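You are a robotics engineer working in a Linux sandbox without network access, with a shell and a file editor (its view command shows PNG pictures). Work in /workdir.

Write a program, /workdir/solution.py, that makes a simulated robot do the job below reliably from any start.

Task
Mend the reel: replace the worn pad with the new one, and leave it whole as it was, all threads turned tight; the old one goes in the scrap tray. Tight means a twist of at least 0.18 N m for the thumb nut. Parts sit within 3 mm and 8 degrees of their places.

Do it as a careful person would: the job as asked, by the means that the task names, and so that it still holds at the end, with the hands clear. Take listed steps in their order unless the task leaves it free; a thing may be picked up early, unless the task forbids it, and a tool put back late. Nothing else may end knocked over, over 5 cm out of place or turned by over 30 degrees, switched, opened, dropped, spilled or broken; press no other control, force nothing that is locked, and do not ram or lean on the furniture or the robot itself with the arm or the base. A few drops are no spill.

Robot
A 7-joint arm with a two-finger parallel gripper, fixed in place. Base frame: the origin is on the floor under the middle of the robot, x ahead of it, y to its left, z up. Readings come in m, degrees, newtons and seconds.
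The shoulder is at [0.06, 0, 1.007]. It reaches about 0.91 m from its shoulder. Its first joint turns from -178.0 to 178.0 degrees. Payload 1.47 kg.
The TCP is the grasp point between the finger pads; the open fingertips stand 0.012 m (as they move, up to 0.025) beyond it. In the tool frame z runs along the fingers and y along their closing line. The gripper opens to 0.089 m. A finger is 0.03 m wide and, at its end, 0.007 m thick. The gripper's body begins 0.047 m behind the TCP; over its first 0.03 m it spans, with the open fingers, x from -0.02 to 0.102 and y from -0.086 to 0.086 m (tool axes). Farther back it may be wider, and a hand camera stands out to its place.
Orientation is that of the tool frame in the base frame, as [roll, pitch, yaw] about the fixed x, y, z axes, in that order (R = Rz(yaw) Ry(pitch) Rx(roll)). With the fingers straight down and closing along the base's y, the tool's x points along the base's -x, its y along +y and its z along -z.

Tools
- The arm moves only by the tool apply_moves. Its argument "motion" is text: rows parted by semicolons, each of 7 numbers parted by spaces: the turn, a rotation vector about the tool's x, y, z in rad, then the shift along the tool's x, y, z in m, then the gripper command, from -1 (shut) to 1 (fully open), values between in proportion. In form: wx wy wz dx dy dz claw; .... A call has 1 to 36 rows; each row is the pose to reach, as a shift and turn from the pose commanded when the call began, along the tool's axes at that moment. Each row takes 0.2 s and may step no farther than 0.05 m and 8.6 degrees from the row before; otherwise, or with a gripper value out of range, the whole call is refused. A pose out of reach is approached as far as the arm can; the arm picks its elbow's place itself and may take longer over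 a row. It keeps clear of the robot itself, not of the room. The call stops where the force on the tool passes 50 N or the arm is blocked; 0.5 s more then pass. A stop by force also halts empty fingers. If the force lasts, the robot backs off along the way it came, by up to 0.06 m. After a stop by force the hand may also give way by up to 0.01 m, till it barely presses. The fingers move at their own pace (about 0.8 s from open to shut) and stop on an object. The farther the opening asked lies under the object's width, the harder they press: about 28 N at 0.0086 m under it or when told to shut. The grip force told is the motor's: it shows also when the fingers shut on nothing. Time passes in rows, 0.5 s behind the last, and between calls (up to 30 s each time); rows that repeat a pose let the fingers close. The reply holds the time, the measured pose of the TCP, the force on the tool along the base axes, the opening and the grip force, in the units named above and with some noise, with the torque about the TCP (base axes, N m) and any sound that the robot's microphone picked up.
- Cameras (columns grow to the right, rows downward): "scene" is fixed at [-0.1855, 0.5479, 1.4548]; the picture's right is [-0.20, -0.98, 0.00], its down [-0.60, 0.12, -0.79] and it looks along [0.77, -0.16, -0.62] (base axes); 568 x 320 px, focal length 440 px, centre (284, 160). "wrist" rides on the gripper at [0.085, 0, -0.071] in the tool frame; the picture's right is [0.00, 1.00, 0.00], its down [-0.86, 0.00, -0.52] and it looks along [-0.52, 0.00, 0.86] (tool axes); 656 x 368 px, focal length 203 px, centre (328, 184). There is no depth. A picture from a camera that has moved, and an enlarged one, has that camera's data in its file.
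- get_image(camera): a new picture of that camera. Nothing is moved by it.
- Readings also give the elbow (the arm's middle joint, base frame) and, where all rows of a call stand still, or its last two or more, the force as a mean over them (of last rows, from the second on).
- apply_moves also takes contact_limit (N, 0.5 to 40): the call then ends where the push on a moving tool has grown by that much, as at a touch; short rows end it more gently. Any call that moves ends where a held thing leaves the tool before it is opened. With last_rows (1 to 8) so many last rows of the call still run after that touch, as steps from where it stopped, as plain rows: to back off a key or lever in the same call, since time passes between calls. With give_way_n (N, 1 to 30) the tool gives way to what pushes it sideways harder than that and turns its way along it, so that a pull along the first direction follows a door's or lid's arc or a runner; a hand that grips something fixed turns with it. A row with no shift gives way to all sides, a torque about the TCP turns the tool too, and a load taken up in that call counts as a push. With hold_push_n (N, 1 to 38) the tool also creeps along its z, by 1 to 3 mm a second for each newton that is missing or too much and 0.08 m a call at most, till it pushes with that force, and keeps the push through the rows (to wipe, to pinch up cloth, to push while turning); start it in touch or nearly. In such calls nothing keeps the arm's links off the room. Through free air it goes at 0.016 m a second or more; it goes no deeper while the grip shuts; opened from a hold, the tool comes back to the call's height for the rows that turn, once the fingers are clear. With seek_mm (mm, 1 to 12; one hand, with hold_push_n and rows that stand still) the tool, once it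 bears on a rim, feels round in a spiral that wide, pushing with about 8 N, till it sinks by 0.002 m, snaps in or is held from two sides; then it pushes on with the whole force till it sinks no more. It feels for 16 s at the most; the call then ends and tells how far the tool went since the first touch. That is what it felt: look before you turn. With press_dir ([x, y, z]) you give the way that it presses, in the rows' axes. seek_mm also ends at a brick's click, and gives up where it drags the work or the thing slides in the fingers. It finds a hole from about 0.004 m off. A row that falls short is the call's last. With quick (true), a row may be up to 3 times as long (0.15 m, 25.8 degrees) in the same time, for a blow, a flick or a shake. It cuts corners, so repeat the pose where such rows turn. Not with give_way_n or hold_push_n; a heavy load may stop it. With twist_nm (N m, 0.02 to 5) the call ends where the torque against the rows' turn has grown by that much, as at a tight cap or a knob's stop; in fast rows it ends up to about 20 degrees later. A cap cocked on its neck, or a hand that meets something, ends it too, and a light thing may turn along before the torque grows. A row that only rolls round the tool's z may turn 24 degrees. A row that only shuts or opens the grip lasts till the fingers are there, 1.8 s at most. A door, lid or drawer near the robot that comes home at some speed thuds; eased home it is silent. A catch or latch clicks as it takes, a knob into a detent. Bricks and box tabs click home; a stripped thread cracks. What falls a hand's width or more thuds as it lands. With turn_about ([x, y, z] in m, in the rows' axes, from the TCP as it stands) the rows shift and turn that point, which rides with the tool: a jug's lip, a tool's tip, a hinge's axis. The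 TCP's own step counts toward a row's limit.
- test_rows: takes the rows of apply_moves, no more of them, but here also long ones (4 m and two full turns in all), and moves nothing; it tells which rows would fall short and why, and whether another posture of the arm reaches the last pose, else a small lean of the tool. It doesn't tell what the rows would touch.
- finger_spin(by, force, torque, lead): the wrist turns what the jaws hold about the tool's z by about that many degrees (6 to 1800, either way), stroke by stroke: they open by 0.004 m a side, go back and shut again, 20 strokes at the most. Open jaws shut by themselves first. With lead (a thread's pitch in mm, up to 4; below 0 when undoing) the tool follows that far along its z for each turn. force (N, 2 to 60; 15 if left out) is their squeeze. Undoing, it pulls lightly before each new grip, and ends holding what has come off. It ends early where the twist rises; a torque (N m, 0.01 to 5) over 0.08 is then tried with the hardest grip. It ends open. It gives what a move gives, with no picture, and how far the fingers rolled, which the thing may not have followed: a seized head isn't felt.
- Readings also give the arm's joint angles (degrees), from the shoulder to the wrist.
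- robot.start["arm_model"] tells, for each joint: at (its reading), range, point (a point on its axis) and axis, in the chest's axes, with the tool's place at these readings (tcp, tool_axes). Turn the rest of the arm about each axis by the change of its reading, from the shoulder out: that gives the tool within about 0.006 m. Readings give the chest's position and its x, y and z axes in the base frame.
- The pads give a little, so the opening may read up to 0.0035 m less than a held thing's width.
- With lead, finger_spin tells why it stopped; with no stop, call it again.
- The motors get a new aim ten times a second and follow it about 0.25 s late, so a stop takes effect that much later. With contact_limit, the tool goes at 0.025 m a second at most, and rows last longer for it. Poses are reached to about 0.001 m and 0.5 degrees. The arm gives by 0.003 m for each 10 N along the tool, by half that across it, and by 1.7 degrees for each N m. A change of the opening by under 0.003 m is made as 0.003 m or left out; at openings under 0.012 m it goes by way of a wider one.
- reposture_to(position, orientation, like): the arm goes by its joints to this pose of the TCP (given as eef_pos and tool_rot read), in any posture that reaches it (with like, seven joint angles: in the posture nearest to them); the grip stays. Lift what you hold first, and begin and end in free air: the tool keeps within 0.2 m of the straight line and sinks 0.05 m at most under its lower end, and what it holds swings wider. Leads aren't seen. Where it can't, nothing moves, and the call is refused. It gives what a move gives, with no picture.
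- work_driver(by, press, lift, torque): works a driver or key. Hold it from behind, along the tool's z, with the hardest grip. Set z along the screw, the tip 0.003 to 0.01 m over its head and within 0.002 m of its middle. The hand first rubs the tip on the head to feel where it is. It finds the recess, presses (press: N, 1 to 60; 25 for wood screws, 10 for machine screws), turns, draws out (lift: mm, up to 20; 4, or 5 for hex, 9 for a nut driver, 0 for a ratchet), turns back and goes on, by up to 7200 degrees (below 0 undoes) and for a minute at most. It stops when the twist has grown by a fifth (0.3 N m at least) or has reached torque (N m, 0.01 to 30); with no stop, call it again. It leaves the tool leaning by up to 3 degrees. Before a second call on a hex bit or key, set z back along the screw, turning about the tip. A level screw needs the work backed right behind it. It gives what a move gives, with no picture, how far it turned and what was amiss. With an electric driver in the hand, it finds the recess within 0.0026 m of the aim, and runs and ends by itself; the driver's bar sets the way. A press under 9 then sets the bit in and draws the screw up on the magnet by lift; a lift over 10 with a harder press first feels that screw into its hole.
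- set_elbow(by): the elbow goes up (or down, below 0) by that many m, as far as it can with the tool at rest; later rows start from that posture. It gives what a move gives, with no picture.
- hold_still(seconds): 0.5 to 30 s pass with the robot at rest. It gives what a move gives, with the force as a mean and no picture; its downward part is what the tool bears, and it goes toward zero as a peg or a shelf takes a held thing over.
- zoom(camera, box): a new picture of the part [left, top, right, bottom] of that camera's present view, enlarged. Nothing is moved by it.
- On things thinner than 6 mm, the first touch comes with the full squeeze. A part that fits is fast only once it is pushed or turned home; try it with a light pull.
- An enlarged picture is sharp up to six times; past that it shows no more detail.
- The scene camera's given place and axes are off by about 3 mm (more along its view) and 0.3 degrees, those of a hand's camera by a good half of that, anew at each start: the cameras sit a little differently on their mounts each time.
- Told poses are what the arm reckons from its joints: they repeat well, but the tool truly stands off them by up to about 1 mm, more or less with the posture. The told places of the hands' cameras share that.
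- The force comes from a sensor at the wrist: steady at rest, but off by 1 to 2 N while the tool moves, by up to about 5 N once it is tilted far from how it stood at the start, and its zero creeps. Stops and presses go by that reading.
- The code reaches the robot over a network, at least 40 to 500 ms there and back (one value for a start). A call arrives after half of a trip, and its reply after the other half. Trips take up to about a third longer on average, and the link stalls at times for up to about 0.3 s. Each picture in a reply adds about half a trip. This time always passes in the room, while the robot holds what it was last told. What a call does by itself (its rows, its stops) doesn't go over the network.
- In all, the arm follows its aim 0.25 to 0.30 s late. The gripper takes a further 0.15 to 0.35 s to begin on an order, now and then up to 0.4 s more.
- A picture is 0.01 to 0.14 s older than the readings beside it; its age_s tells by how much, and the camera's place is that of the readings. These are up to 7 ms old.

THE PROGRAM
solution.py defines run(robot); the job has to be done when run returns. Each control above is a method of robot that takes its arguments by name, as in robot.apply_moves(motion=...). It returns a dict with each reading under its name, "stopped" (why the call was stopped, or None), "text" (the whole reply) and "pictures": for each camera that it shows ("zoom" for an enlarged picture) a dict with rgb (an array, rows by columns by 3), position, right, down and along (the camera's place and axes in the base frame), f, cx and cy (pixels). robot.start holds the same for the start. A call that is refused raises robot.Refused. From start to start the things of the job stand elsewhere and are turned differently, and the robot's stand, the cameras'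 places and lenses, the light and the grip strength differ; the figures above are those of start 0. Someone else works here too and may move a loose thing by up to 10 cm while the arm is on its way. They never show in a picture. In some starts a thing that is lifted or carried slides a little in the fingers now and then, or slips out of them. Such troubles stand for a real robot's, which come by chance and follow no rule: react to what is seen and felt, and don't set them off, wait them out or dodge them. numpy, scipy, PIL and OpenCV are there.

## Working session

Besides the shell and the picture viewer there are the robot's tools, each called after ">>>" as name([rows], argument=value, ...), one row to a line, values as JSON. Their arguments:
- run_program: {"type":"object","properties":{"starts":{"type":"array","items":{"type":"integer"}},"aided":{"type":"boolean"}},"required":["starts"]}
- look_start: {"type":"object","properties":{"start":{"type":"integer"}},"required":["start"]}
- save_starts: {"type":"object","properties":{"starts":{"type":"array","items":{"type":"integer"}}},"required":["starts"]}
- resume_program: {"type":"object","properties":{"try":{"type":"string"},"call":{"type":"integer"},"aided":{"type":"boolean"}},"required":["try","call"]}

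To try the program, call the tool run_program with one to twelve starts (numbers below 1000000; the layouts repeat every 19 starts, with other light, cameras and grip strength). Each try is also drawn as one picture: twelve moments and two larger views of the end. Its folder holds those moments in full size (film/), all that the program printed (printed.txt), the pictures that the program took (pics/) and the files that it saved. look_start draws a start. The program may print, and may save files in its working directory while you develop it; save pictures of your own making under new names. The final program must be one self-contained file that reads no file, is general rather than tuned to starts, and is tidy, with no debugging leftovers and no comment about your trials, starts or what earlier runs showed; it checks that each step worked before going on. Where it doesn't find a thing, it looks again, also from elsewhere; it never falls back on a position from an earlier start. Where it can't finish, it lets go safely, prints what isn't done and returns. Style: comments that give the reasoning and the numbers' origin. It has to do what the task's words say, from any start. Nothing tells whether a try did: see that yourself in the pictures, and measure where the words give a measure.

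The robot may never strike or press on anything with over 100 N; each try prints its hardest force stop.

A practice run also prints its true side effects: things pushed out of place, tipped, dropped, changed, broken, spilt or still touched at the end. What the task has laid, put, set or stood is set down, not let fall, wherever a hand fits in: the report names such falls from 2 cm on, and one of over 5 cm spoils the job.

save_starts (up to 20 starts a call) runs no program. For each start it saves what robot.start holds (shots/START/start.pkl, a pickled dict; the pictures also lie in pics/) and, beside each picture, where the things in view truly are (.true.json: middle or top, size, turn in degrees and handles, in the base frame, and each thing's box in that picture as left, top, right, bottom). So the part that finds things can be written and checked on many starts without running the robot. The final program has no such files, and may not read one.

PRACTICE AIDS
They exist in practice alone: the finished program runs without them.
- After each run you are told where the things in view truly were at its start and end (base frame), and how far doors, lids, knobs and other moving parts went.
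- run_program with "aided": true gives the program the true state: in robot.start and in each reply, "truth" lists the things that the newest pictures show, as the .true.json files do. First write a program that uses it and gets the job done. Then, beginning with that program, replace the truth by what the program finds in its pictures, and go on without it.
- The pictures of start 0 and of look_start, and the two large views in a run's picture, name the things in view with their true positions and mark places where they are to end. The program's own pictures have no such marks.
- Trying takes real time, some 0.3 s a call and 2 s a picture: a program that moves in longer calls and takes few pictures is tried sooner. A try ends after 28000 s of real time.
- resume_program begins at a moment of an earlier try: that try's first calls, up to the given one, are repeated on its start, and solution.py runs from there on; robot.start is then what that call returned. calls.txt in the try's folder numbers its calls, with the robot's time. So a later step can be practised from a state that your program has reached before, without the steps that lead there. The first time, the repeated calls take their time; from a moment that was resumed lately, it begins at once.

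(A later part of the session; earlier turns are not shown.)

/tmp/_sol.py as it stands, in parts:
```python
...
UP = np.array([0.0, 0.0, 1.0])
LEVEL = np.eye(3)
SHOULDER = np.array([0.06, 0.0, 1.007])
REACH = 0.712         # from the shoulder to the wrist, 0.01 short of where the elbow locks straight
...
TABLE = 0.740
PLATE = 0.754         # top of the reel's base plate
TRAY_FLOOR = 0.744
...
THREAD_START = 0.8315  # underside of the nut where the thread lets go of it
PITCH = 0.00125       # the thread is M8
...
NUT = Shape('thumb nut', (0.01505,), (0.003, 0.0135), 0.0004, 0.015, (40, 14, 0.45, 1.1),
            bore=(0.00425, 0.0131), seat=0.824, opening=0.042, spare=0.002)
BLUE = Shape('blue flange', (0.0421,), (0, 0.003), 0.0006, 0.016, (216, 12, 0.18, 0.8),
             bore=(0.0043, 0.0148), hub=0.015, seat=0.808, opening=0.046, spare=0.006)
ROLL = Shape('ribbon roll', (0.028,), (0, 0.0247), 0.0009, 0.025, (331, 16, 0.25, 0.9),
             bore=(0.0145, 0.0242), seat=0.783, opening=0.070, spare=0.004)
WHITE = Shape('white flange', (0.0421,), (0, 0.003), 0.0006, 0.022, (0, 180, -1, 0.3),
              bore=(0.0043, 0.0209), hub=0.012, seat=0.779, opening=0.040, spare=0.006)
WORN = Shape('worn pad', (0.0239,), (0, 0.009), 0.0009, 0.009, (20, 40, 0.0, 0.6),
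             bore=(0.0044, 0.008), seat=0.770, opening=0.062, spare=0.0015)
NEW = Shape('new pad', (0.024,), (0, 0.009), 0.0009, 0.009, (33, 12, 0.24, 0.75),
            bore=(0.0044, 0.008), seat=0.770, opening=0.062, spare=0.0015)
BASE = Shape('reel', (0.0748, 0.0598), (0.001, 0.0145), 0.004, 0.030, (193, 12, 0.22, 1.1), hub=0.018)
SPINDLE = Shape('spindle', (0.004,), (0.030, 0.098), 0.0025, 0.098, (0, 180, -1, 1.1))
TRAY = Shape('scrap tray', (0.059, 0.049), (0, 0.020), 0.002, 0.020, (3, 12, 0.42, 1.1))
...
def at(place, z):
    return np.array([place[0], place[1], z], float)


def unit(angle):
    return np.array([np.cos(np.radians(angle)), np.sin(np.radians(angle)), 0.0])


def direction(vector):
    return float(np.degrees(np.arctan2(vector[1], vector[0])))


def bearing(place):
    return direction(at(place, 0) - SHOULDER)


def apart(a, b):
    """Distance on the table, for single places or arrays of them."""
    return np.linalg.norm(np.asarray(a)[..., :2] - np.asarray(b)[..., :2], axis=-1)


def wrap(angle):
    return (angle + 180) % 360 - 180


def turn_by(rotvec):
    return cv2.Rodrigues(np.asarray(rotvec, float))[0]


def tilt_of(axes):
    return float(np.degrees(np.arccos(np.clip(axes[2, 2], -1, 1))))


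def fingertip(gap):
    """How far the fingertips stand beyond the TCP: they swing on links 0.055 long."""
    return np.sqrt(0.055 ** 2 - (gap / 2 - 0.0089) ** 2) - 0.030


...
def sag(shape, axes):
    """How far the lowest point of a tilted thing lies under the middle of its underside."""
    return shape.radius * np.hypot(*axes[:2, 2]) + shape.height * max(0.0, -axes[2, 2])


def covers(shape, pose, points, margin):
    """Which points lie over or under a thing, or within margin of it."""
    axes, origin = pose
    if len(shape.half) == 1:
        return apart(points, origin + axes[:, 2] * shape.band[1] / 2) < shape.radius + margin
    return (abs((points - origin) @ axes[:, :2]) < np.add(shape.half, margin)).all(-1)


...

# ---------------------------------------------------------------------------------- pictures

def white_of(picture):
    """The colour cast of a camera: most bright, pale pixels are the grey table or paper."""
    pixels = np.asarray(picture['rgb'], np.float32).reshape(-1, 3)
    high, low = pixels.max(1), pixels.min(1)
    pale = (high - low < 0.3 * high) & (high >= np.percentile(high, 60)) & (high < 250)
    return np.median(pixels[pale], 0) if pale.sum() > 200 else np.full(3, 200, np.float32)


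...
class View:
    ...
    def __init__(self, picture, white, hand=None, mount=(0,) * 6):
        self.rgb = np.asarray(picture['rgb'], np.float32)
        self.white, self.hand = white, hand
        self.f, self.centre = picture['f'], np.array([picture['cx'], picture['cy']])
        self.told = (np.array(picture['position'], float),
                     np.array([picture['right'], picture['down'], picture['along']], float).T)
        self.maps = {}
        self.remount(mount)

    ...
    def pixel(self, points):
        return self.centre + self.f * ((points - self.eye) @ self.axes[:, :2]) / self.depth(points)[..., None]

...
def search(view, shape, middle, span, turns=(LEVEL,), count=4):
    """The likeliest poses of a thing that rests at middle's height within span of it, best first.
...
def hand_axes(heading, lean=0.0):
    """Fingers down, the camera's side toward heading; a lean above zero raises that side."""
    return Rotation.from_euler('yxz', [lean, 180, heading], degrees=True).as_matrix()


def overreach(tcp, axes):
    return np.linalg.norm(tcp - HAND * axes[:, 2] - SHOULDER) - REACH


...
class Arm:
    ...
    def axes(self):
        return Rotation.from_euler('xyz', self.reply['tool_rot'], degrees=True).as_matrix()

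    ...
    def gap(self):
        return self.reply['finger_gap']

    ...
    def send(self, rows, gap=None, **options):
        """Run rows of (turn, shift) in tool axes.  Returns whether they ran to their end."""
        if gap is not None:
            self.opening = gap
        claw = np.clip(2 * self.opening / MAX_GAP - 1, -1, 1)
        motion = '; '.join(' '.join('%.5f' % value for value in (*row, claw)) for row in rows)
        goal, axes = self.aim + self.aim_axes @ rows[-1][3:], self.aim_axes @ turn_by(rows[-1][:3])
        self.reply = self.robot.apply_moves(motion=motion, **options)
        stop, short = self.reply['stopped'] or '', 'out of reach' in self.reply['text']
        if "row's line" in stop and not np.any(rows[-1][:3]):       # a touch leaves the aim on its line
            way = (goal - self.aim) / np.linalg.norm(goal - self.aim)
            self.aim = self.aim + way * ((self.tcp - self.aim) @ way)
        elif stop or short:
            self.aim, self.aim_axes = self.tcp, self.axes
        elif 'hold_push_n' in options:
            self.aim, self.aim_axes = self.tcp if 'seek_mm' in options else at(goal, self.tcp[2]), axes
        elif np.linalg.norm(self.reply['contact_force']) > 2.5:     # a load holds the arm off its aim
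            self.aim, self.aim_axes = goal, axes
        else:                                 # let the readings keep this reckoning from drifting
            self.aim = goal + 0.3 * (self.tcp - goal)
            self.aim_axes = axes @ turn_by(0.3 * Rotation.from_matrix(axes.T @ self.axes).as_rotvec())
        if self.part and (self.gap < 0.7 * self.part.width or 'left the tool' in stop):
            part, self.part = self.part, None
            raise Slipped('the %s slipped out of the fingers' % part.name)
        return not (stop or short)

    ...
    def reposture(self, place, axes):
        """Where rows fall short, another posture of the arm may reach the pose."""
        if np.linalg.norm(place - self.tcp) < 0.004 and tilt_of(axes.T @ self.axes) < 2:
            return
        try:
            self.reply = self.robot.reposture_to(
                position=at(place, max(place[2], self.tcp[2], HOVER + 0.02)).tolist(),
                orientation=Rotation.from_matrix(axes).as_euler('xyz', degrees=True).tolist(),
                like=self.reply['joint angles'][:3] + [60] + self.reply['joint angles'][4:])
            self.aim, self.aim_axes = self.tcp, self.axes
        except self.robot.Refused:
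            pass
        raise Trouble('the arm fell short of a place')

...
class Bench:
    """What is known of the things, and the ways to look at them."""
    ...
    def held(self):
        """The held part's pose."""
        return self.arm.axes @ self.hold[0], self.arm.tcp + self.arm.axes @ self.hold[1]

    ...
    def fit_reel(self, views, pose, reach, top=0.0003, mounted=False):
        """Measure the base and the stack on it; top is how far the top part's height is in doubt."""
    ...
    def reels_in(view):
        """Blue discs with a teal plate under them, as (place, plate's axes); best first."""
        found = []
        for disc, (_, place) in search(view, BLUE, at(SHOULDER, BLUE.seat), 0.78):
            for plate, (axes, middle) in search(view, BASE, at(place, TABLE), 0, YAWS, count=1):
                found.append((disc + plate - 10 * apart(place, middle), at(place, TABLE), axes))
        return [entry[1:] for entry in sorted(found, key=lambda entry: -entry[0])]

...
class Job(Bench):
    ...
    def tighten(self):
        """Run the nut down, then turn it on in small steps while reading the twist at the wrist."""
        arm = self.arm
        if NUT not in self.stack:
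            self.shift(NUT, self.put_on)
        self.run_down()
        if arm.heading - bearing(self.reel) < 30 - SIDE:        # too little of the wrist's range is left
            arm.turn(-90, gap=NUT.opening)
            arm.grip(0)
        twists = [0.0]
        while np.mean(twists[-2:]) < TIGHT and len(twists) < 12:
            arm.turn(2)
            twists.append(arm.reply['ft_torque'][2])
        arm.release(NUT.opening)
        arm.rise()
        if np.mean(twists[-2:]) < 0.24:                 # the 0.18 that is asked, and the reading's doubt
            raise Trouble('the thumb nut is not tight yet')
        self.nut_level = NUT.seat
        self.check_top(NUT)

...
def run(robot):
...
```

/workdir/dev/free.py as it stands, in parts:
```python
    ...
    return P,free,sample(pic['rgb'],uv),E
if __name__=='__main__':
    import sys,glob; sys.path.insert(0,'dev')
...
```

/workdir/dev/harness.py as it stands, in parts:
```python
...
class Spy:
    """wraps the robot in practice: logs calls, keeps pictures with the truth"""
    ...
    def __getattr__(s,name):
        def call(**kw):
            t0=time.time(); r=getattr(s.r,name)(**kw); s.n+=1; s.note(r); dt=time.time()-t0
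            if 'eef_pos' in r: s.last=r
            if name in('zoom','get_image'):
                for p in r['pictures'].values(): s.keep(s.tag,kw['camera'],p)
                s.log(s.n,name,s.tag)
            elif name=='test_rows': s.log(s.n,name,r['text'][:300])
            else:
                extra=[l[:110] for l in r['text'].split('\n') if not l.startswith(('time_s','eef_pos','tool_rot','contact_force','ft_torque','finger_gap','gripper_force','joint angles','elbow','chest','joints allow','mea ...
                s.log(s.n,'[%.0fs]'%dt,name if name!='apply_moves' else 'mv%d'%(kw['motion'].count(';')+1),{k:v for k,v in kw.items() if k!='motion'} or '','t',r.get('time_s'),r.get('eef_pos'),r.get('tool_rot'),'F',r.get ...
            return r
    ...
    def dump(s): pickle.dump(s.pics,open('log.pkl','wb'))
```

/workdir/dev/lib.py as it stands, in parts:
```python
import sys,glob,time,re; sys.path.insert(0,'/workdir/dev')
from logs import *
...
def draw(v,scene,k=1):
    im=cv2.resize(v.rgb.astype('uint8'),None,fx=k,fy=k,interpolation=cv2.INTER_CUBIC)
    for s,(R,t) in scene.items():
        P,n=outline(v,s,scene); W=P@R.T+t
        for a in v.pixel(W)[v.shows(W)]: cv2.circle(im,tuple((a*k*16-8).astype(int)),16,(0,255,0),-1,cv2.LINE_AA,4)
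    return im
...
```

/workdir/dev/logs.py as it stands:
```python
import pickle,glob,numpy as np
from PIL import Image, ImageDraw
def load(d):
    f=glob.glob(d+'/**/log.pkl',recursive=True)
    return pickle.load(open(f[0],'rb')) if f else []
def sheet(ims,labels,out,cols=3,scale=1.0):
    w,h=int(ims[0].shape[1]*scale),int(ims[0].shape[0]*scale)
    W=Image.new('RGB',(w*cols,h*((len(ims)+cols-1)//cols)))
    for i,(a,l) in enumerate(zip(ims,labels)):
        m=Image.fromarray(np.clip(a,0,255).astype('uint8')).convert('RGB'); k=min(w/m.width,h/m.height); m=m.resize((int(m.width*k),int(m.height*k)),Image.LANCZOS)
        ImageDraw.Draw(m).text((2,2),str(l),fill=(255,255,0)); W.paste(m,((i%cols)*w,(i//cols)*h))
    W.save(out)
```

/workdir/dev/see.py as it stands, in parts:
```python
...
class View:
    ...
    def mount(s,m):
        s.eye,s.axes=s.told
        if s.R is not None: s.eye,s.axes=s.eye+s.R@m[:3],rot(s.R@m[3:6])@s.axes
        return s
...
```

View /workdir/m1.png

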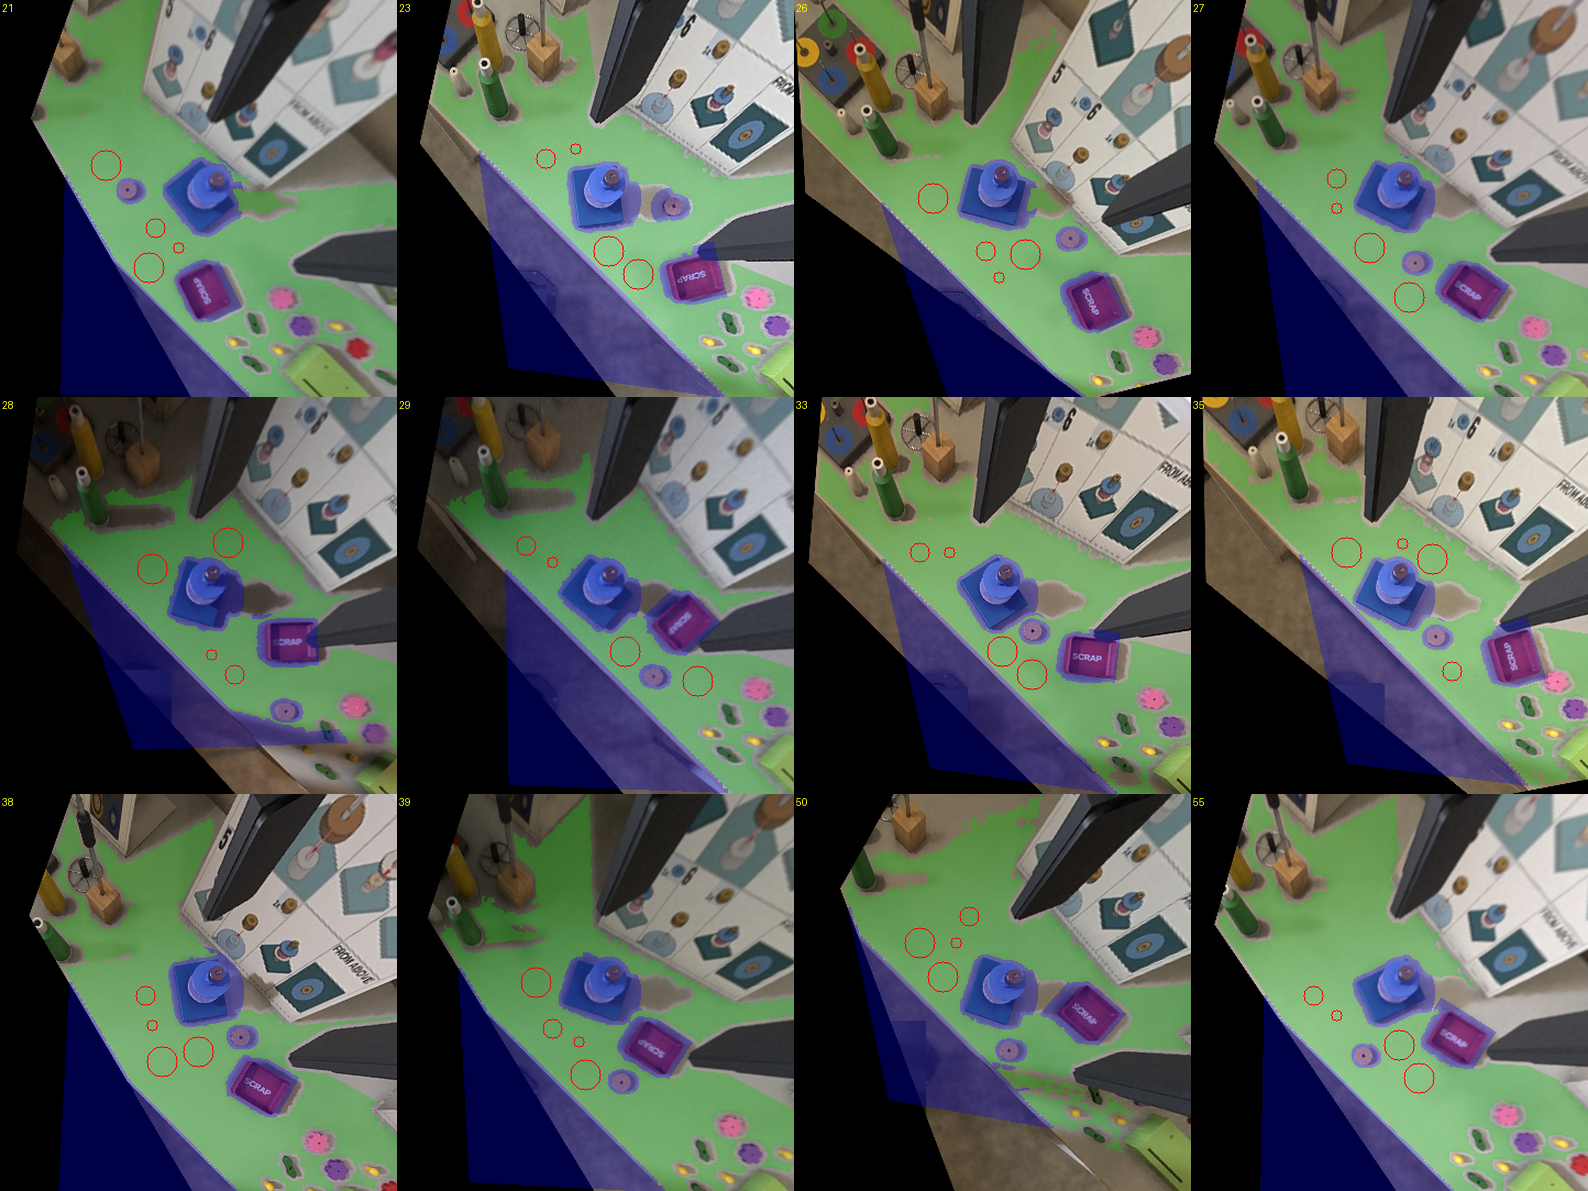

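```bash
cd /workdir; cat > dev/toy.py <<'EOF'
"""quick stand-in: ray-cast pictures + crude contact logic, to shake out the program's logic"""
import sys; sys.path.insert(0,'/workdir/dev')
from lib import *
import _sol
from scipy.spatial.transform import Rotation as Rot
COL={NUT:(190,140,40),BLUE:(120,155,205),ROLL:(200,90,140),WHITE:(235,235,235),WORN:(75,65,58),NEW:(205,165,110),BASE:(50,115,130),SPINDLE:(120,120,125),TRAY:(170,50,45)}
def cyl(o,d,r,lo,hi):
    a=(d[:,:2]**2).sum(1)+1e-18; b=d[:,:2]@o[:2]; c=o[:2]@o[:2]-r*r; D=b*b-a*c; s=np.sqrt(np.maximum(D,0))
    dz=np.where(abs(d[:,2])<1e-12,1e-12,d[:,2]); z0,z1=(lo-o[2])/dz,(hi-o[2])/dz
    tn=np.maximum((-b-s)/a,np.minimum(z0,z1)); tf=np.minimum((-b+s)/a,np.maximum(z0,z1))
    return np.where((D>0)&(tn<tf)&(tn>0),tn,np.inf),np.where((-b-s)/a>np.minimum(z0,z1),0.78,1.0)
def box(o,d,lo,hi):
    d=np.where(abs(d)<1e-12,1e-12,d); a,b=(np.array(lo)-o)/d,(np.array(hi)-o)/d; n=np.minimum(a,b); tn=n.max(1); tf=np.maximum(a,b).min(1)
    return np.where((tn<tf)&(tn>0),tn,np.inf),np.array([0.75,0.85,1.0])[n.argmax(1)]
class Toy:
    class Refused(Exception): pass
    def __init__(s,seed,events=()):
        s.g=g=np.random.default_rng(seed); s.events=list(events); s.n=0; s.t=0
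        c=at(SHOULDER+g.uniform(0.48,0.69)*unit(g.uniform(52,72)),TABLE); s.yaw0=g.uniform(0,3)
        s.P={BASE:(turn_by(UP*s.yaw0),c)}; s.P[SPINDLE]=s.P[BASE]
        for p in(WORN,WHITE,ROLL,BLUE,NUT): s.P[p]=(LEVEL,at(c,p.seat))
        b=bearing(c); s.P[NEW]=(LEVEL,at(SHOULDER+0.52*unit(b-20),TABLE)); s.P[TRAY]=(turn_by(UP*g.uniform(0,3)),at(SHOULDER+0.58*unit(b-34),TABLE))
        s.p=np.array([0.372,0.122,1.04]); s.R=hand_axes(180); s.gap=0.0887; s.held=None; s.nut=-10.0; s.engaged=True; s.tq=0; s.gripnut=False; s.jam=None
        s.mount=np.r_[g.normal(0,0.001,3),g.normal(0,0.002,3)]
        s.start=s.reply(); 
        sc=dict(position=np.array([-0.1855,0.5479,1.4548]),right=np.array([-0.2,-0.98,0]),down=np.array([-0.6,0.12,-0.79]),along=np.array([0.77,-0.16,-0.62]),f=440,cx=284,cy=160)
        A=Rot.from_matrix(np.array([sc['right'],sc['down'],sc['along']]).T).as_matrix(); sc.update(right=A[:,0],down=A[:,1],along=A[:,2])
        sc['rgb']=s.render(sc['position'],A,440,284,160,568,320)
        s.start['pictures']={'wrist':s.pic([0,0,656,368]),'scene':sc}
    def render(s,eye,A,f,cx,cy,W=656,H=368):
        u,v=np.meshgrid(np.arange(W)+.5,np.arange(H)+.5); d=np.stack([(u-cx)/f,(v-cy)/f,np.ones_like(u)],-1).reshape(-1,3)@A.T
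        T=np.where(d[:,2]<0,(TABLE-eye[2])/np.minimum(d[:,2],-1e-9),9); h=eye+T[:,None]*d; r=(h-SHOULDER)@unit(48)
        img=np.where(((r>0.36)&(r<0.9))[:,None],np.array([185.,185,185]),np.array([110.,95,75]))
        def paint(R,t,rad,parts):
            q=t-eye; m=np.flatnonzero(np.linalg.norm(np.cross(d,q),axis=1)<rad*np.linalg.norm(d,axis=1)); o=(eye-t)@R; dd=d[m]@R
            for fn,args,col,bore in parts:
                tt,sh=fn(o,dd,*args); k=tt<T[m]; T[m[k]]=tt[k]; c=sh[k,None]*np.array(col)
                if bore: hp=o+tt[k,None]*dd[k]; c[np.hypot(hp[:,0],hp[:,1])<bore]*=0.3
                img[m[k]]=c
        for sh,(R,t) in s.P.items():
            c=COL[sh]
            if sh is BASE: paint(R,t,0.11,[(box,([-.0748,-.0598,0],[.0748,.0598,.0145]),c,0),(cyl,(.018,0,.03),c,0)])
            elif sh is TRAY: paint(R,t,0.09,[(box,([-.059,-.049,0],[.059,.049,.004]),c,0)]+[(box,(lo,hi),c,0) for lo,hi in(([-.059,-.049,0],[-.056,.049,.02]),([.056,-.049,0],[.059,.049,.02]),([-.059,-.049,0],[.059,-.046,.02]),([-.059,.046,0],[.059,.049,.02]))])
            else: paint(R,t,sh.radius+sh.height,[(cyl,(sh.radius,*sh.band),c,sh.bore[0] if sh.bore else 0)]+([(cyl,(sh.hub,0,sh.height),np.array(c)*0.93,sh.bore[0])] if sh.hub else []))
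        for sg in(-1,1):
            y=sorted([sg*s.gap/2,sg*(s.gap/2+.008)]); paint(s.R,s.p,0.1,[(box,([-.011,y[0],-.05],[.011,y[1],fingertip(s.gap)]),(40,40,45),0)])
        img=cv2.GaussianBlur(img.reshape(H,W,3).astype(np.float32),(0,0),0.7)+s.g.normal(0,1.5,(H,W,3))
        return img.clip(0,255).astype('uint8')
    def pic(s,b):
        k=656/(b[2]-b[0]); f,cx,cy=203*k,(328-b[0])*k,(184-b[1])*k
        A=s.R@np.array([[0,1,0],[-0.8566,0,-0.516],[-0.516,0,0.8566]]).T; e=s.p+s.R@[0.085,0,-0.071]
        return dict(rgb=s.render(e+s.R@s.mount[:3],turn_by(s.R@s.mount[3:])@A,f,cx,cy),position=e,right=A[:,0],down=A[:,1],along=A[:,2],f=f,cx=cx,cy=cy)
    def reply(s,stop=None,text=''):
        return {'time_s':round(s.t,1),'gripper_force':0,'eef_pos':s.p.round(4).tolist(),'tool_rot':Rot.from_matrix(s.R).as_euler('xyz',degrees=True).round(1).tolist(),'finger_gap':round(s.gap,4),'contact_force':[0,0,0],'ft_torque':[0,0,round(s.tq+s.g.normal(0,.04),2)],'joint angles':[0]*7,'stopped':stop,'text':text,'pictures':{}}
    def zoom(s,camera,box):
        assert box[0]>=0 and box[1]>=0 and box[2]<=656 and box[3]<=368,box
        return dict(s.reply(),pictures={'zoom':s.pic(box)})
    def get_image(s,camera): return dict(s.reply(),pictures={camera:s.pic([0,0,656,368])})
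    def reposture_to(s,position,orientation,like): s.p=np.array(position); s.R=Rot.from_euler('xyz',orientation,degrees=True).as_matrix(); return s.reply()
    def support(s,sh,t):
        c=s.P[BASE][1]; d=apart(t,c)
        if d<0.002 and t[2]<0.84:
            if sh is NUT: return THREAD_START
            return 0.820 if s.jam is sh else sh.seat
        if d<sh.radius+0.004: return 0.838
        if covers(TRAY,s.P[TRAY],t,0): return TRAY_FLOOR
        if covers(BASE,s.P[BASE],t,0): return PLATE
        return TABLE
    def let(s,why):
        sh=s.held; R,t=s.P[sh]; z=s.support(sh,t); fall=t[2]-sag(sh,R)-z
        print('   toy:',why,sh.name,'fall %.1f mm'%(fall*1e3),'tilt %.0f'%tilt_of(R),'off %.2f'%(1e3*apart(t,s.P[BASE][1])) if z>0.76 else '')
        s.P[sh]=(LEVEL,at(s.P[BASE][1] if z>0.76 else t,z)); s.held=None
    def apply_moves(s,motion,contact_limit=None,hold_push_n=None,twist_nm=None):
        rows=np.array([[float(v) for v in r.split()] for r in motion.split(';')]); assert 1<=len(rows)<=36 and np.isfinite(rows).all()
        pr=np.zeros(7); s.t+=0.8
        for r in rows:
            d=np.degrees((Rot.from_rotvec(pr[:3]).inv()*Rot.from_rotvec(r[:3])).as_rotvec())
            assert np.linalg.norm(r[3:6]-pr[3:6])<=0.05 and np.linalg.norm(d)<=(24 if np.linalg.norm(d[:2])<1e-2 else 8.6),(d,r); pr=r
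        p0,R0=s.p.copy(),s.R.copy()
        if len(rows)==25 and s.jam is s.held and np.allclose(rows[:,5],0.001): s.jam=None; print('   toy: jam wiggled free')
        for r in rows:
            s.t+=0.2; want=(r[6]+1)/2*0.089
            if want>s.gap+0.002:
                if s.held: s.let('release')
                s.gripnut=False; s.tq=0; s.gap=want
            elif want<s.gap-0.002 and not s.held and not s.gripnut:
                tip=s.p+s.R[:,2]*fingertip(s.gap); s.gap0=s.gap; s.gap=want
                for sh,(R,t) in sorted(s.P.items(),key=lambda e:-e[1][1][2]):
                    if sh in(BASE,SPINDLE,TRAY) or want>sh.width: continue
                    q=(t+R[:,2]*sh.height/2-tip)@s.R
                    if abs(q[0])<0.012 and abs(q[1])<(s.gap0-sh.width)/2+1e-3 and -0.03<q[2]<sh.height/2-0.001:
                        s.gap=sh.width-0.001
                        if sh is NUT and s.engaged: s.gripnut=True
                        else: s.held=sh; s.H=(s.R.T@R,s.R.T@(t-s.p)*[1,0,1]); print('   toy: grip',sh.name,(q*1e3).round(1))
                        break
            p1,R1=p0+R0@r[3:6],R0@turn_by(r[:3])
            if hold_push_n: p1=s.p
            if overreach(p1,R1)>0.006: print('   toy: OUT OF REACH'); return s.reply(None,'out of reach')
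            ang=np.degrees(Rot.from_matrix(s.R.T@R1).as_rotvec()[2])
            rel=wrap(direction(R1[:,1])+90-bearing(p1)); assert abs(rel)<170 or s.t<3,('wrist stop',rel)
            if s.held is NUT and hold_push_n and apart(s.P[NUT][1],s.P[BASE][1])<0.001: s.engaged=s.gripnut=True; s.held=None; s.nut=(THREAD_START-NUT.seat)/PITCH*360-1; print('   toy: thread took the nut')
            if s.gripnut:
                if p1[2]>s.p[2]+0.001 and contact_limit: return s.reply("the force changed; on the row's line")
                s.nut-=ang; s.tq=max(0,-s.nut)*0.035*np.sign(ang+1e-9); s.P[NUT]=(LEVEL,at(s.P[BASE][1],NUT.seat+max(0,s.nut)/360*PITCH))
                if hold_push_n: p1=s.p-UP*ang/360*PITCH
                if s.P[NUT][1][2]>THREAD_START: s.engaged=s.gripnut=False; s.held=NUT; s.H=(R1.T@LEVEL,R1.T@(s.P[NUT][1]-p1)); print('   toy: nut free')
                if twist_nm and s.tq>twist_nm: s.p,s.R=p1,R1; return s.reply('the torque grew')
            stop=None
            if s.held:
                R,t=R1@s.H[0],p1+R1@s.H[1]; under=s.support(s.held,t)-(t[2]-sag(s.held,R))
                if under>0.0002 and np.linalg.norm(p1-s.p)>2e-4 and not(len(rows)==25):
                    if not contact_limit and under>0.002: print('   toy: CRASH',s.held.name,under)
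                    p1=p1+UP*under; stop="the force changed; on the row's line" if contact_limit else None
                s.P[s.held]=(R1@s.H[0],p1+R1@s.H[1])
            tipz=(p1+R1[:,2]*fingertip(s.gap))[2]
            if tipz<TABLE-0.0005: print('   toy: TIP in table',tipz); stop="the force changed; on the row's line"; p1=p1+UP*(TABLE-tipz)
            moved=apart(p1,s.p); s.p,s.R=p1,R1
            if stop: return s.reply(stop)
            for e in list(s.events):
                k,sh=e[:2]
                if k=='move' and not s.held and apart(s.p,s.P[sh][1])<0.01 and s.p[2]<e[2] and s.P[sh][1][2]<0.75:
                    for q in ([sh] if sh is not BASE else [q for q in s.P if apart(s.P[q][1],s.P[BASE][1])<0.003]): s.P[q]=(s.P[q][0],s.P[q][1]+e[3])
                elif k=='tray' and s.held is WORN and apart(s.p,s.P[TRAY][1])<0.05: s.P[TRAY]=(s.P[TRAY][0],s.P[TRAY][1]+e[2])
                elif k=='slide' and s.held is sh and moved>0.005: s.H=(turn_by([0,np.radians(e[3]),0])@s.H[0],s.H[1]+[0,0,e[2]])
                elif k=='jam' and s.held is sh and WORN not in [q for q in s.P if apart(s.P[q][1],s.P[BASE][1])<0.003]: s.jam=sh
                elif k=='slip' and s.held is sh and moved>0.005 and apart(s.p,s.P[BASE][1])>0.13:
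                    s.let('SLIP'); s.gap=0; t=s.P[sh][1]+e[2]; R=turn_by(np.radians(e[3])*unit(s.g.uniform(0,360))); s.P[sh]=(R,t+UP*sag(sh,R))
                    s.events.remove(e); return s.reply('the held thing left the tool')
                else: continue
                s.events.remove(e); print('   toy: event',k,sh.name)
        return s.reply()
if __name__=='__main__':
    EV={'none':[],'a':[('move',NEW,0.86,np.array([.05,-.05,0])),('slide',WHITE,0.005,3),('jam',ROLL),('tray',TRAY,np.array([.04,-.05,0])),('slip',BLUE,np.array([.01,0,0]),0)],
        'b':[('slip',NUT,np.array([-.03,.03,0]),90),('slide',NEW,0.003,12),('move',BASE,0.87,np.array([-.03,.02,0])),('slip',WHITE,np.zeros(3),15),('slip',WORN,np.zeros(3),0)]}
    sys.path.insert(0,'/workdir/dev'); from harness import Spy
    toy=Toy(int(sys.argv[1]),EV[sys.argv[2]]); os.makedirs('/tmp/toy'+sys.argv[2],exist_ok=True); os.chdir('/tmp/toy'+sys.argv[2]); spy=Spy(toy); t0=time.time()
    try: run(spy)
    finally: spy.dump()
    print('calls',spy.n,'time',toy.t,'nut twist',-toy.nut*0.035,'real',time.time()-t0)
    for sh,(R,t) in toy.P.items(): print(sh.name,((t-at(toy.P[BASE][1],0))*1e3).round(1),end='; ')
EOF
timeout 550 python dev/toy.py 1 none 2>&1 | tail -50
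```

```text
Trying again: the reel has been moved.
Trying again: the reel has been moved.
Trying again: the reel has been moved.
Trying again: the reel has been moved.
Trying again: the reel has been moved.
Trying again: the reel has been moved.
Stopped, as six attempts failed.  Not done: find the reel, the new pad and the tray; take off the thumb nut; take off the blue flange; take off the ribbon roll; take off the white flange; lay the worn pad in the scrap tray; put on the new pad; put on the white flange; put on the ribbon roll; put on the blue flange; screw the thumb nut on tight.
calls 60 time 45.20000000000003 nut twist 0.35000000000000003 real 45.56178855895996
reel [  0.   0. 740.]; spindle [  0.   0. 740.]; worn pad [  0.   0. 770.]; white flange [  0.   0. 779.]; ribbon roll [  0.   0. 783.]; blue flange [  0.   0. 808.]; thumb nut [  0.   0. 824.]; new pad [ 136.  -151.3  740. ]; scrap tray [ 272.  -206.4  740. ]; 
```

```bash
cd /workdir; python - <<'EOF'
import sys; sys.path.insert(0,'dev')
from logs import *
L=load('/tmp/toynone')[:6]
sheet([l['pic']['rgb'] for l in L],[l['n'] for l in L],'m1.png',3,0.8)
EOF
head -12 /tmp/toynone/log.txt | cut -c1-150
```

```text
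1 [0s] mv9  t 2.6 [0.2073, 0.4243, 1.06] [-180.0, 0.0, -134.1] F [0, 0, 0] T [0, 0, -0.05] gap 0.0887 0 j7 0  ['']
2 get_image 
3 [0s] mv2  t 3.8 [0.2643, 0.4051, 1.06] [-180.0, 0.0, -141.8] F [0, 0, 0] T [0, 0, -0.01] gap 0.0887 0 j7 0  ['']
4 get_image 
5 [0s] mv4  t 5.4 [0.1487, 0.445, 1.06] [-180.0, 0.0, -126.3] F [0, 0, 0] T [0, 0, 0.01] gap 0.0887 0 j7 0  ['']
6 get_image 
7 [0s] mv5  t 7.2 [0.2517, 0.5562, 0.95] [-180.0, 0.0, -131.5] F [0, 0, 0] T [0, 0, -0.0] gap 0.0887 0 j7 0  ['']
8 zoom 
9 get_image 
10 [0s] mv1  t 8.2 [0.2517, 0.5562, 0.95] [-180.0, 0.0, -131.5] F [0, 0, 0] T [0, 0, -0.08] gap 0.0887 0 j7 0  ['']
11 [0s] mv5  t 10.0 [0.2073, 0.4243, 1.06] [-180.0, 0.0, -134.2] F [0, 0, 0] T [0, 0, -0.02] gap 0.0887 0 j7 0  ['']
12 get_image 
```

View /workdir/m1.png

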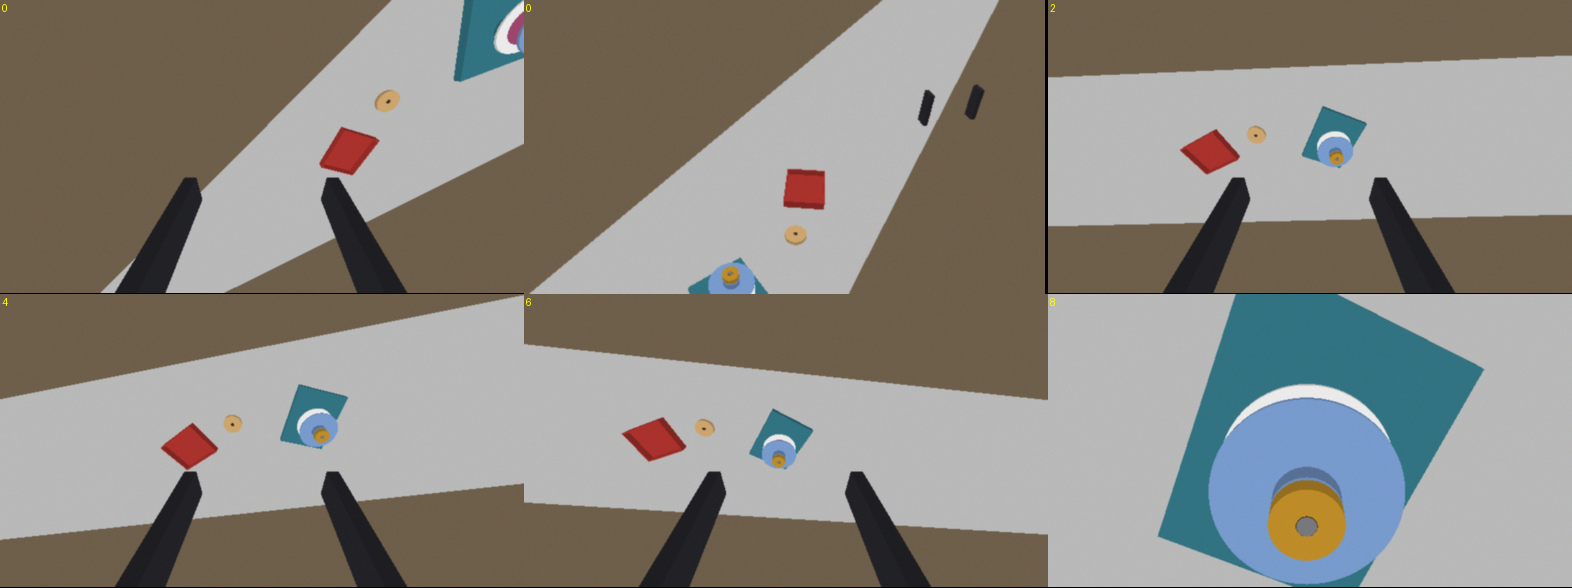

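```bash
cd /workdir; python - <<'EOF'
s=open('dev/toy.py').read()
s=s.replace("[(box,([-.0748,-.0598,0],[.0748,.0598,.0145]),c,0),(cyl,(.018,0,.03),c,0)]","[(box,([-.0748+a,-.0598+a,.001+b],[.0748-a,.0598-a,.0145-b]),c,0) for a,b in rnd(.004)]+[(cyl,(.018,0,.03),c,0)]")
s=s.replace("[(cyl,(sh.radius,*sh.band),c,sh.bore[0] if sh.bore else 0)]","[(cyl,(sh.radius-a,sh.band[0]+b,sh.band[1]-b),c,sh.bore[0] if sh.bore else 0) for a,b in rnd(sh.bevel,3)]")
s=s.replace("class Toy:","def rnd(b,n=6): return [(b*(1-np.cos(a)),b*(1-np.sin(a))) for a in np.linspace(0,np.pi/2,n)]\nclass Toy:")
s=s.replace("([-.059,-.049,0],[-.056,.049,.02]),([.056,-.049,0],[.059,.049,.02]),([-.059,-.049,0],[.059,-.046,.02]),([-.059,.046,0],[.059,.049,.02])","([-.0586,-.0486,0],[-.056,.0486,.0195]),([.056,-.0486,0],[.0586,.0486,.0195]),([-.0586,-.0486,0],[.0586,-.046,.0195]),([-.0586,.046,0],[.0586,.0486,.0195])").replace("[-.059,-.049,0],[.059,.049,.004]","[-.058,-.048,0],[.058,.048,.004]")
open('dev/toy.py','w').write(s)
EOF
timeout 550 python dev/toy.py 1 none 2>&1 | tail -50
```

```text
   toy: nut free
   toy: release thumb nut fall 0.0 mm tilt 1 
   toy: grip blue flange [ 0.   0.  -0.5]
   toy: release blue flange fall 0.0 mm tilt 1 
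   toy: grip ribbon roll [ 0.3  0.  -5.7]
   toy: release ribbon roll fall 0.0 mm tilt 1 
   toy: grip white flange [-0.3 -0.  -3.2]
   toy: release white flange fall 0.0 mm tilt 0 
   toy: grip worn pad [ 0.4 -0.  -1.1]
   toy: release worn pad fall 0.0 mm tilt 0 
   toy: grip new pad [ 0.   0.  -0.5]
   toy: release new pad fall 0.0 mm tilt 1 off 1.09
   toy: grip white flange [ 0.3 -0.  -4. ]
   toy: release white flange fall 0.0 mm tilt 0 off 0.67
   toy: grip ribbon roll [ 0.1 -0.  -5.3]
   toy: release ribbon roll fall 0.0 mm tilt 1 off 0.21
   toy: grip blue flange [ 0.  -0.  -0.5]
   toy: release blue flange fall 0.0 mm tilt 1 off 0.61
   toy: grip thumb nut [ 0.1  0.  -4.5]
   toy: thread took the nut
Done: the reel is whole with the new pad, the nut is tight and the worn pad is in the tray.
calls 224 time 345.9999999999935 nut twist 0.4900508440283924 real 42.66025948524475
reel [  0.   0. 740.]; spindle [  0.   0. 740.]; worn pad [ 272.2 -207.1  744. ]; white flange [  0.   0. 779.]; ribbon roll [  0.   0. 783.]; blue flange [  0.   0. 808.]; thumb nut [  0.   0. 824.]; new pad [  0.   0. 770.]; scrap tray [ 272.  -206.4  740. ]; 
```

```bash
cd /workdir; (timeout 550 python dev/toy.py 2 a > /tmp/a.txt 2>&1 &) ; timeout 550 python dev/toy.py 3 b > /tmp/b.txt 2>&1; sleep 5; cat /tmp/a.txt | cut -c1-200; echo ======; cat /tmp/b.txt | cut -c1-200
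```

```text
======
Trying again: the reel was not found.
Trying again: the reel was not found.
Traceback (most recent call last):
  File "/workdir/dev/toy.py", line 138, in <module>
    try: run(spy)
         ~~~^^^^^
  File "/tmp/_sol.py", line 1277, in run
    job.persist(*steps[0][1:])
    ~~~~~~~~~~~^^^^^^^^^^^^^^^
  File "/tmp/_sol.py", line 1246, in persist
    return step(*arguments)
  File "/tmp/_sol.py", line 1252, in prepare
    self.find_reel()
    ~~~~~~~~~~~~~~^^
  File "/tmp/_sol.py", line 824, in find_reel
    picture = self.overlook(place)
  File "/tmp/_sol.py", line 804, in overlook
    arm.move(within_reach(at(place, OVERLOOK) - 0.14 * unit(bearing(place))), heading=bearing(place) + 155)
    ~~~~~~~~^^^^^^^^^^^^^^^^^^^^^^^^^^^^^^^^^^^^^^^^^^^^^^^^^^^^^^^^^^^^^^^^^^^^^^^^^^^^^^^^^^^^^^^^^^^^^^^
  File "/tmp/_sol.py", line 618, in move
    if not self.send(rows, **options):
           ~~~~~~~~~^^^^^^^^^^^^^^^^^
  File "/tmp/_sol.py", line 581, in send
    self.reply = self.robot.apply_moves(motion=motion, **options)
                 ~~~~~~~~~~~~~~~~~~~~~~^^^^^^^^^^^^^^^^^^^^^^^^^^
  File "/workdir/dev/harness.py", line 18, in call
    t0=time.time(); r=getattr(s.r,name)(**kw); s.n+=1; s.note(r); dt=time.time()-t0
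                      ~~~~~~~~~~~~~~~~~^^^^^^
  File "/workdir/dev/toy.py", line 101, in apply_moves
    rel=wrap(direction(R1[:,1])+90-bearing(p1)); assert abs(rel)<170 or s.t<3,('wrist stop',rel)
                                                        ^^^^^^^^^^^^^^^^^^^^^
AssertionError: ('wrist stop', 170.77609271426616)
```

```bash
cd /workdir; cat /tmp/a.txt | cut -c1-200 | tail -40; cat > /tmp/t8.py <<'EOF'
import sys; sys.path.insert(0,'dev')
from toy import *
toy=Toy(3); L=load('/tmp/toyb'); print(toy.P[BASE][1],np.degrees(toy.yaw0))
for l in L[1:5]:
    v=mk(l,white_of(l['pic'])); print(v.white,[(round(s,2),p[1].round(3)) for s,p in search(v,BLUE,at(SHOULDER,BLUE.seat),0.78)],[(p.round(3),round(direction(a[:,0]))) for p,a in Bench.reels_in(v)])
sheet([l['pic']['rgb'] for l in L[:6]],[l['n'] for l in L[:6]],'m1.png',3,0.8)
EOF
python /tmp/t8.py
```

```text
[0.33314276 0.41639334 0.74      ] 137.728935263786
[184. 184. 184.] [(np.float64(0.89), array([0.333, 0.416, 0.808]))] [(array([0.333, 0.416, 0.74 ]), 138)]
[185. 185. 185.] [(np.float64(0.95), array([0.329, 0.416, 0.808]))] [(array([0.329, 0.416, 0.74 ]), 138)]
[184. 184. 184.] [(np.float64(0.88), array([0.331, 0.415, 0.808]))] [(array([0.331, 0.415, 0.74 ]), 138)]
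[185. 185. 185.] [(np.float64(0.95), array([0.332, 0.416, 0.808]))] [(array([0.332, 0.416, 0.74 ]), 138)]
```

View /workdir/m1.png

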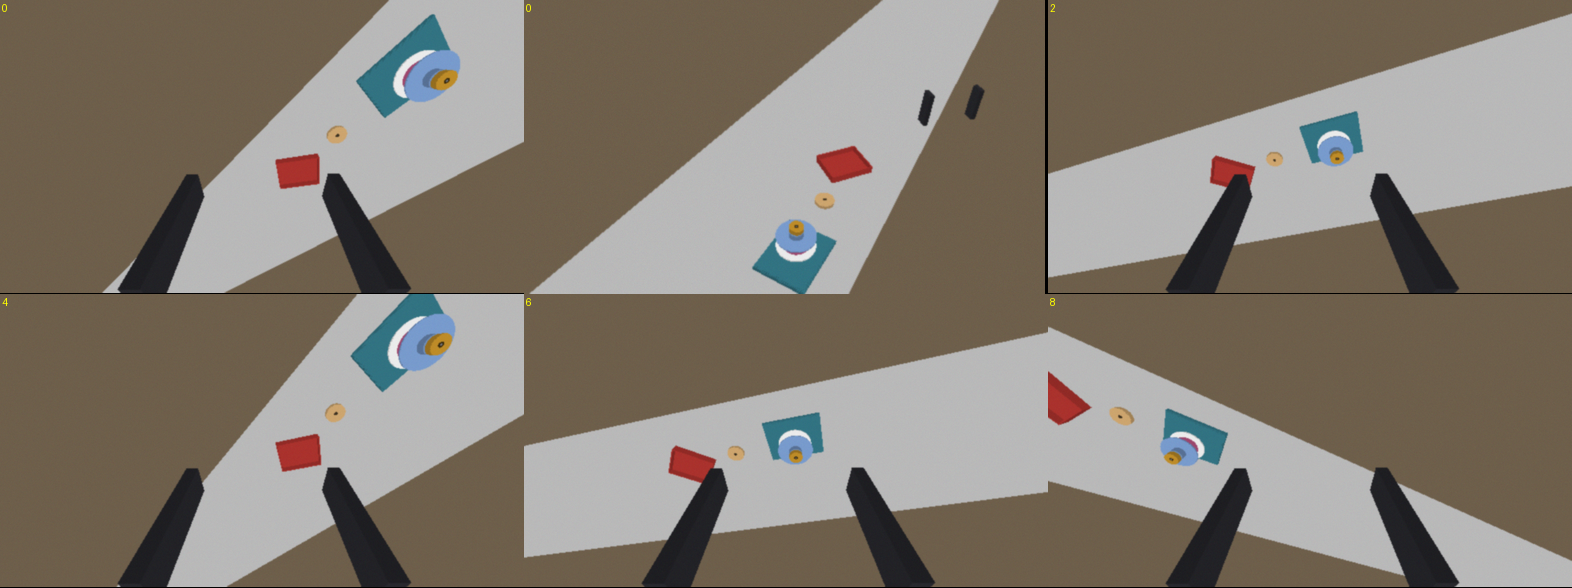

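```bash
cd /workdir; cat > /tmp/t8.py <<'EOF'
import sys; sys.path.insert(0,'dev')
from toy import *
toy=Toy(3); ims=[];labs=[]
for d,l in [('toy',l) for l in load('/tmp/toyb')[2:5]]+[(d[-2:],[l for l in load(d) if l['tag']=='survey'][0]) for d in sorted(glob.glob('runs/010_*')+glob.glob('runs/009_*'))]:
    B=Bench(toy); v=mk(l,white_of(l['pic'])); t0=time.time(); R=Bench.reels_in(v); t1=time.time()
    out=[]
    for p,a in R:
        met=B.fit_reel([v],(a,p),0.008); out.append('%.2f/%.2f'%(met[BASE],met[BLUE]))
    print(d,out,'%.1f %.1f'%(t1-t0,time.time()-t1))
    if d=='toy':
        p,a=R[0]; sc={BASE:(a,p),**{s:(LEVEL,at(p,s.seat)) for s in B.stack}}; im=draw(v,B.poses or sc,4); c=(v.pixel(p)*4).astype(int); ims.append(im[max(0,c[1]-250):c[1]+250,c[0]-300:c[0]+300]); labs.append(d)
sheet(ims,labs,'m1.png',3,0.8)
EOF
python /tmp/t8.py
```

```text
toy ['0.47/0.89'] 0.2 0.1
toy ['0.40/0.81'] 0.3 0.1
toy ['0.44/0.89'] 0.2 0.1
19 ['0.91/0.72'] 0.2 0.1
20 ['0.93/0.83'] 0.2 0.1
22 ['0.91/0.81'] 0.3 0.1
24 ['0.80/0.74'] 0.2 0.1
25 ['0.82/0.62'] 0.2 0.1
27 ['0.68/0.78'] 0.3 0.1
30 ['0.98/0.85'] 0.2 0.1
31 ['0.86/0.76'] 0.3 0.1
32 ['0.45/0.61'] 0.2 0.1
34 ['0.70/0.88'] 0.3 0.1
36 ['0.42/0.79'] 0.2 0.1
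37 ['1.00/0.78'] 0.3 0.1
21 ['0.50/0.62'] 0.3 0.1
23 ['0.95/0.76'] 0.3 0.1
26 ['0.68/0.83'] 0.3 0.1
27 ['0.53/0.62'] 0.4 0.1
28 ['0.82/0.69'] 0.3 0.1
29 ['0.62/0.50'] 0.3 0.1
33 ['0.73/0.90'] 0.3 0.1
35 ['0.85/0.83'] 0.3 0.1
38 ['0.95/0.78'] 0.2 0.1
39 ['0.91/0.68'] 0.2 0.1
50 ['0.97/0.81'] 0.3 0.1
55 ['0.44/0.71'] 0.2 0.1
```

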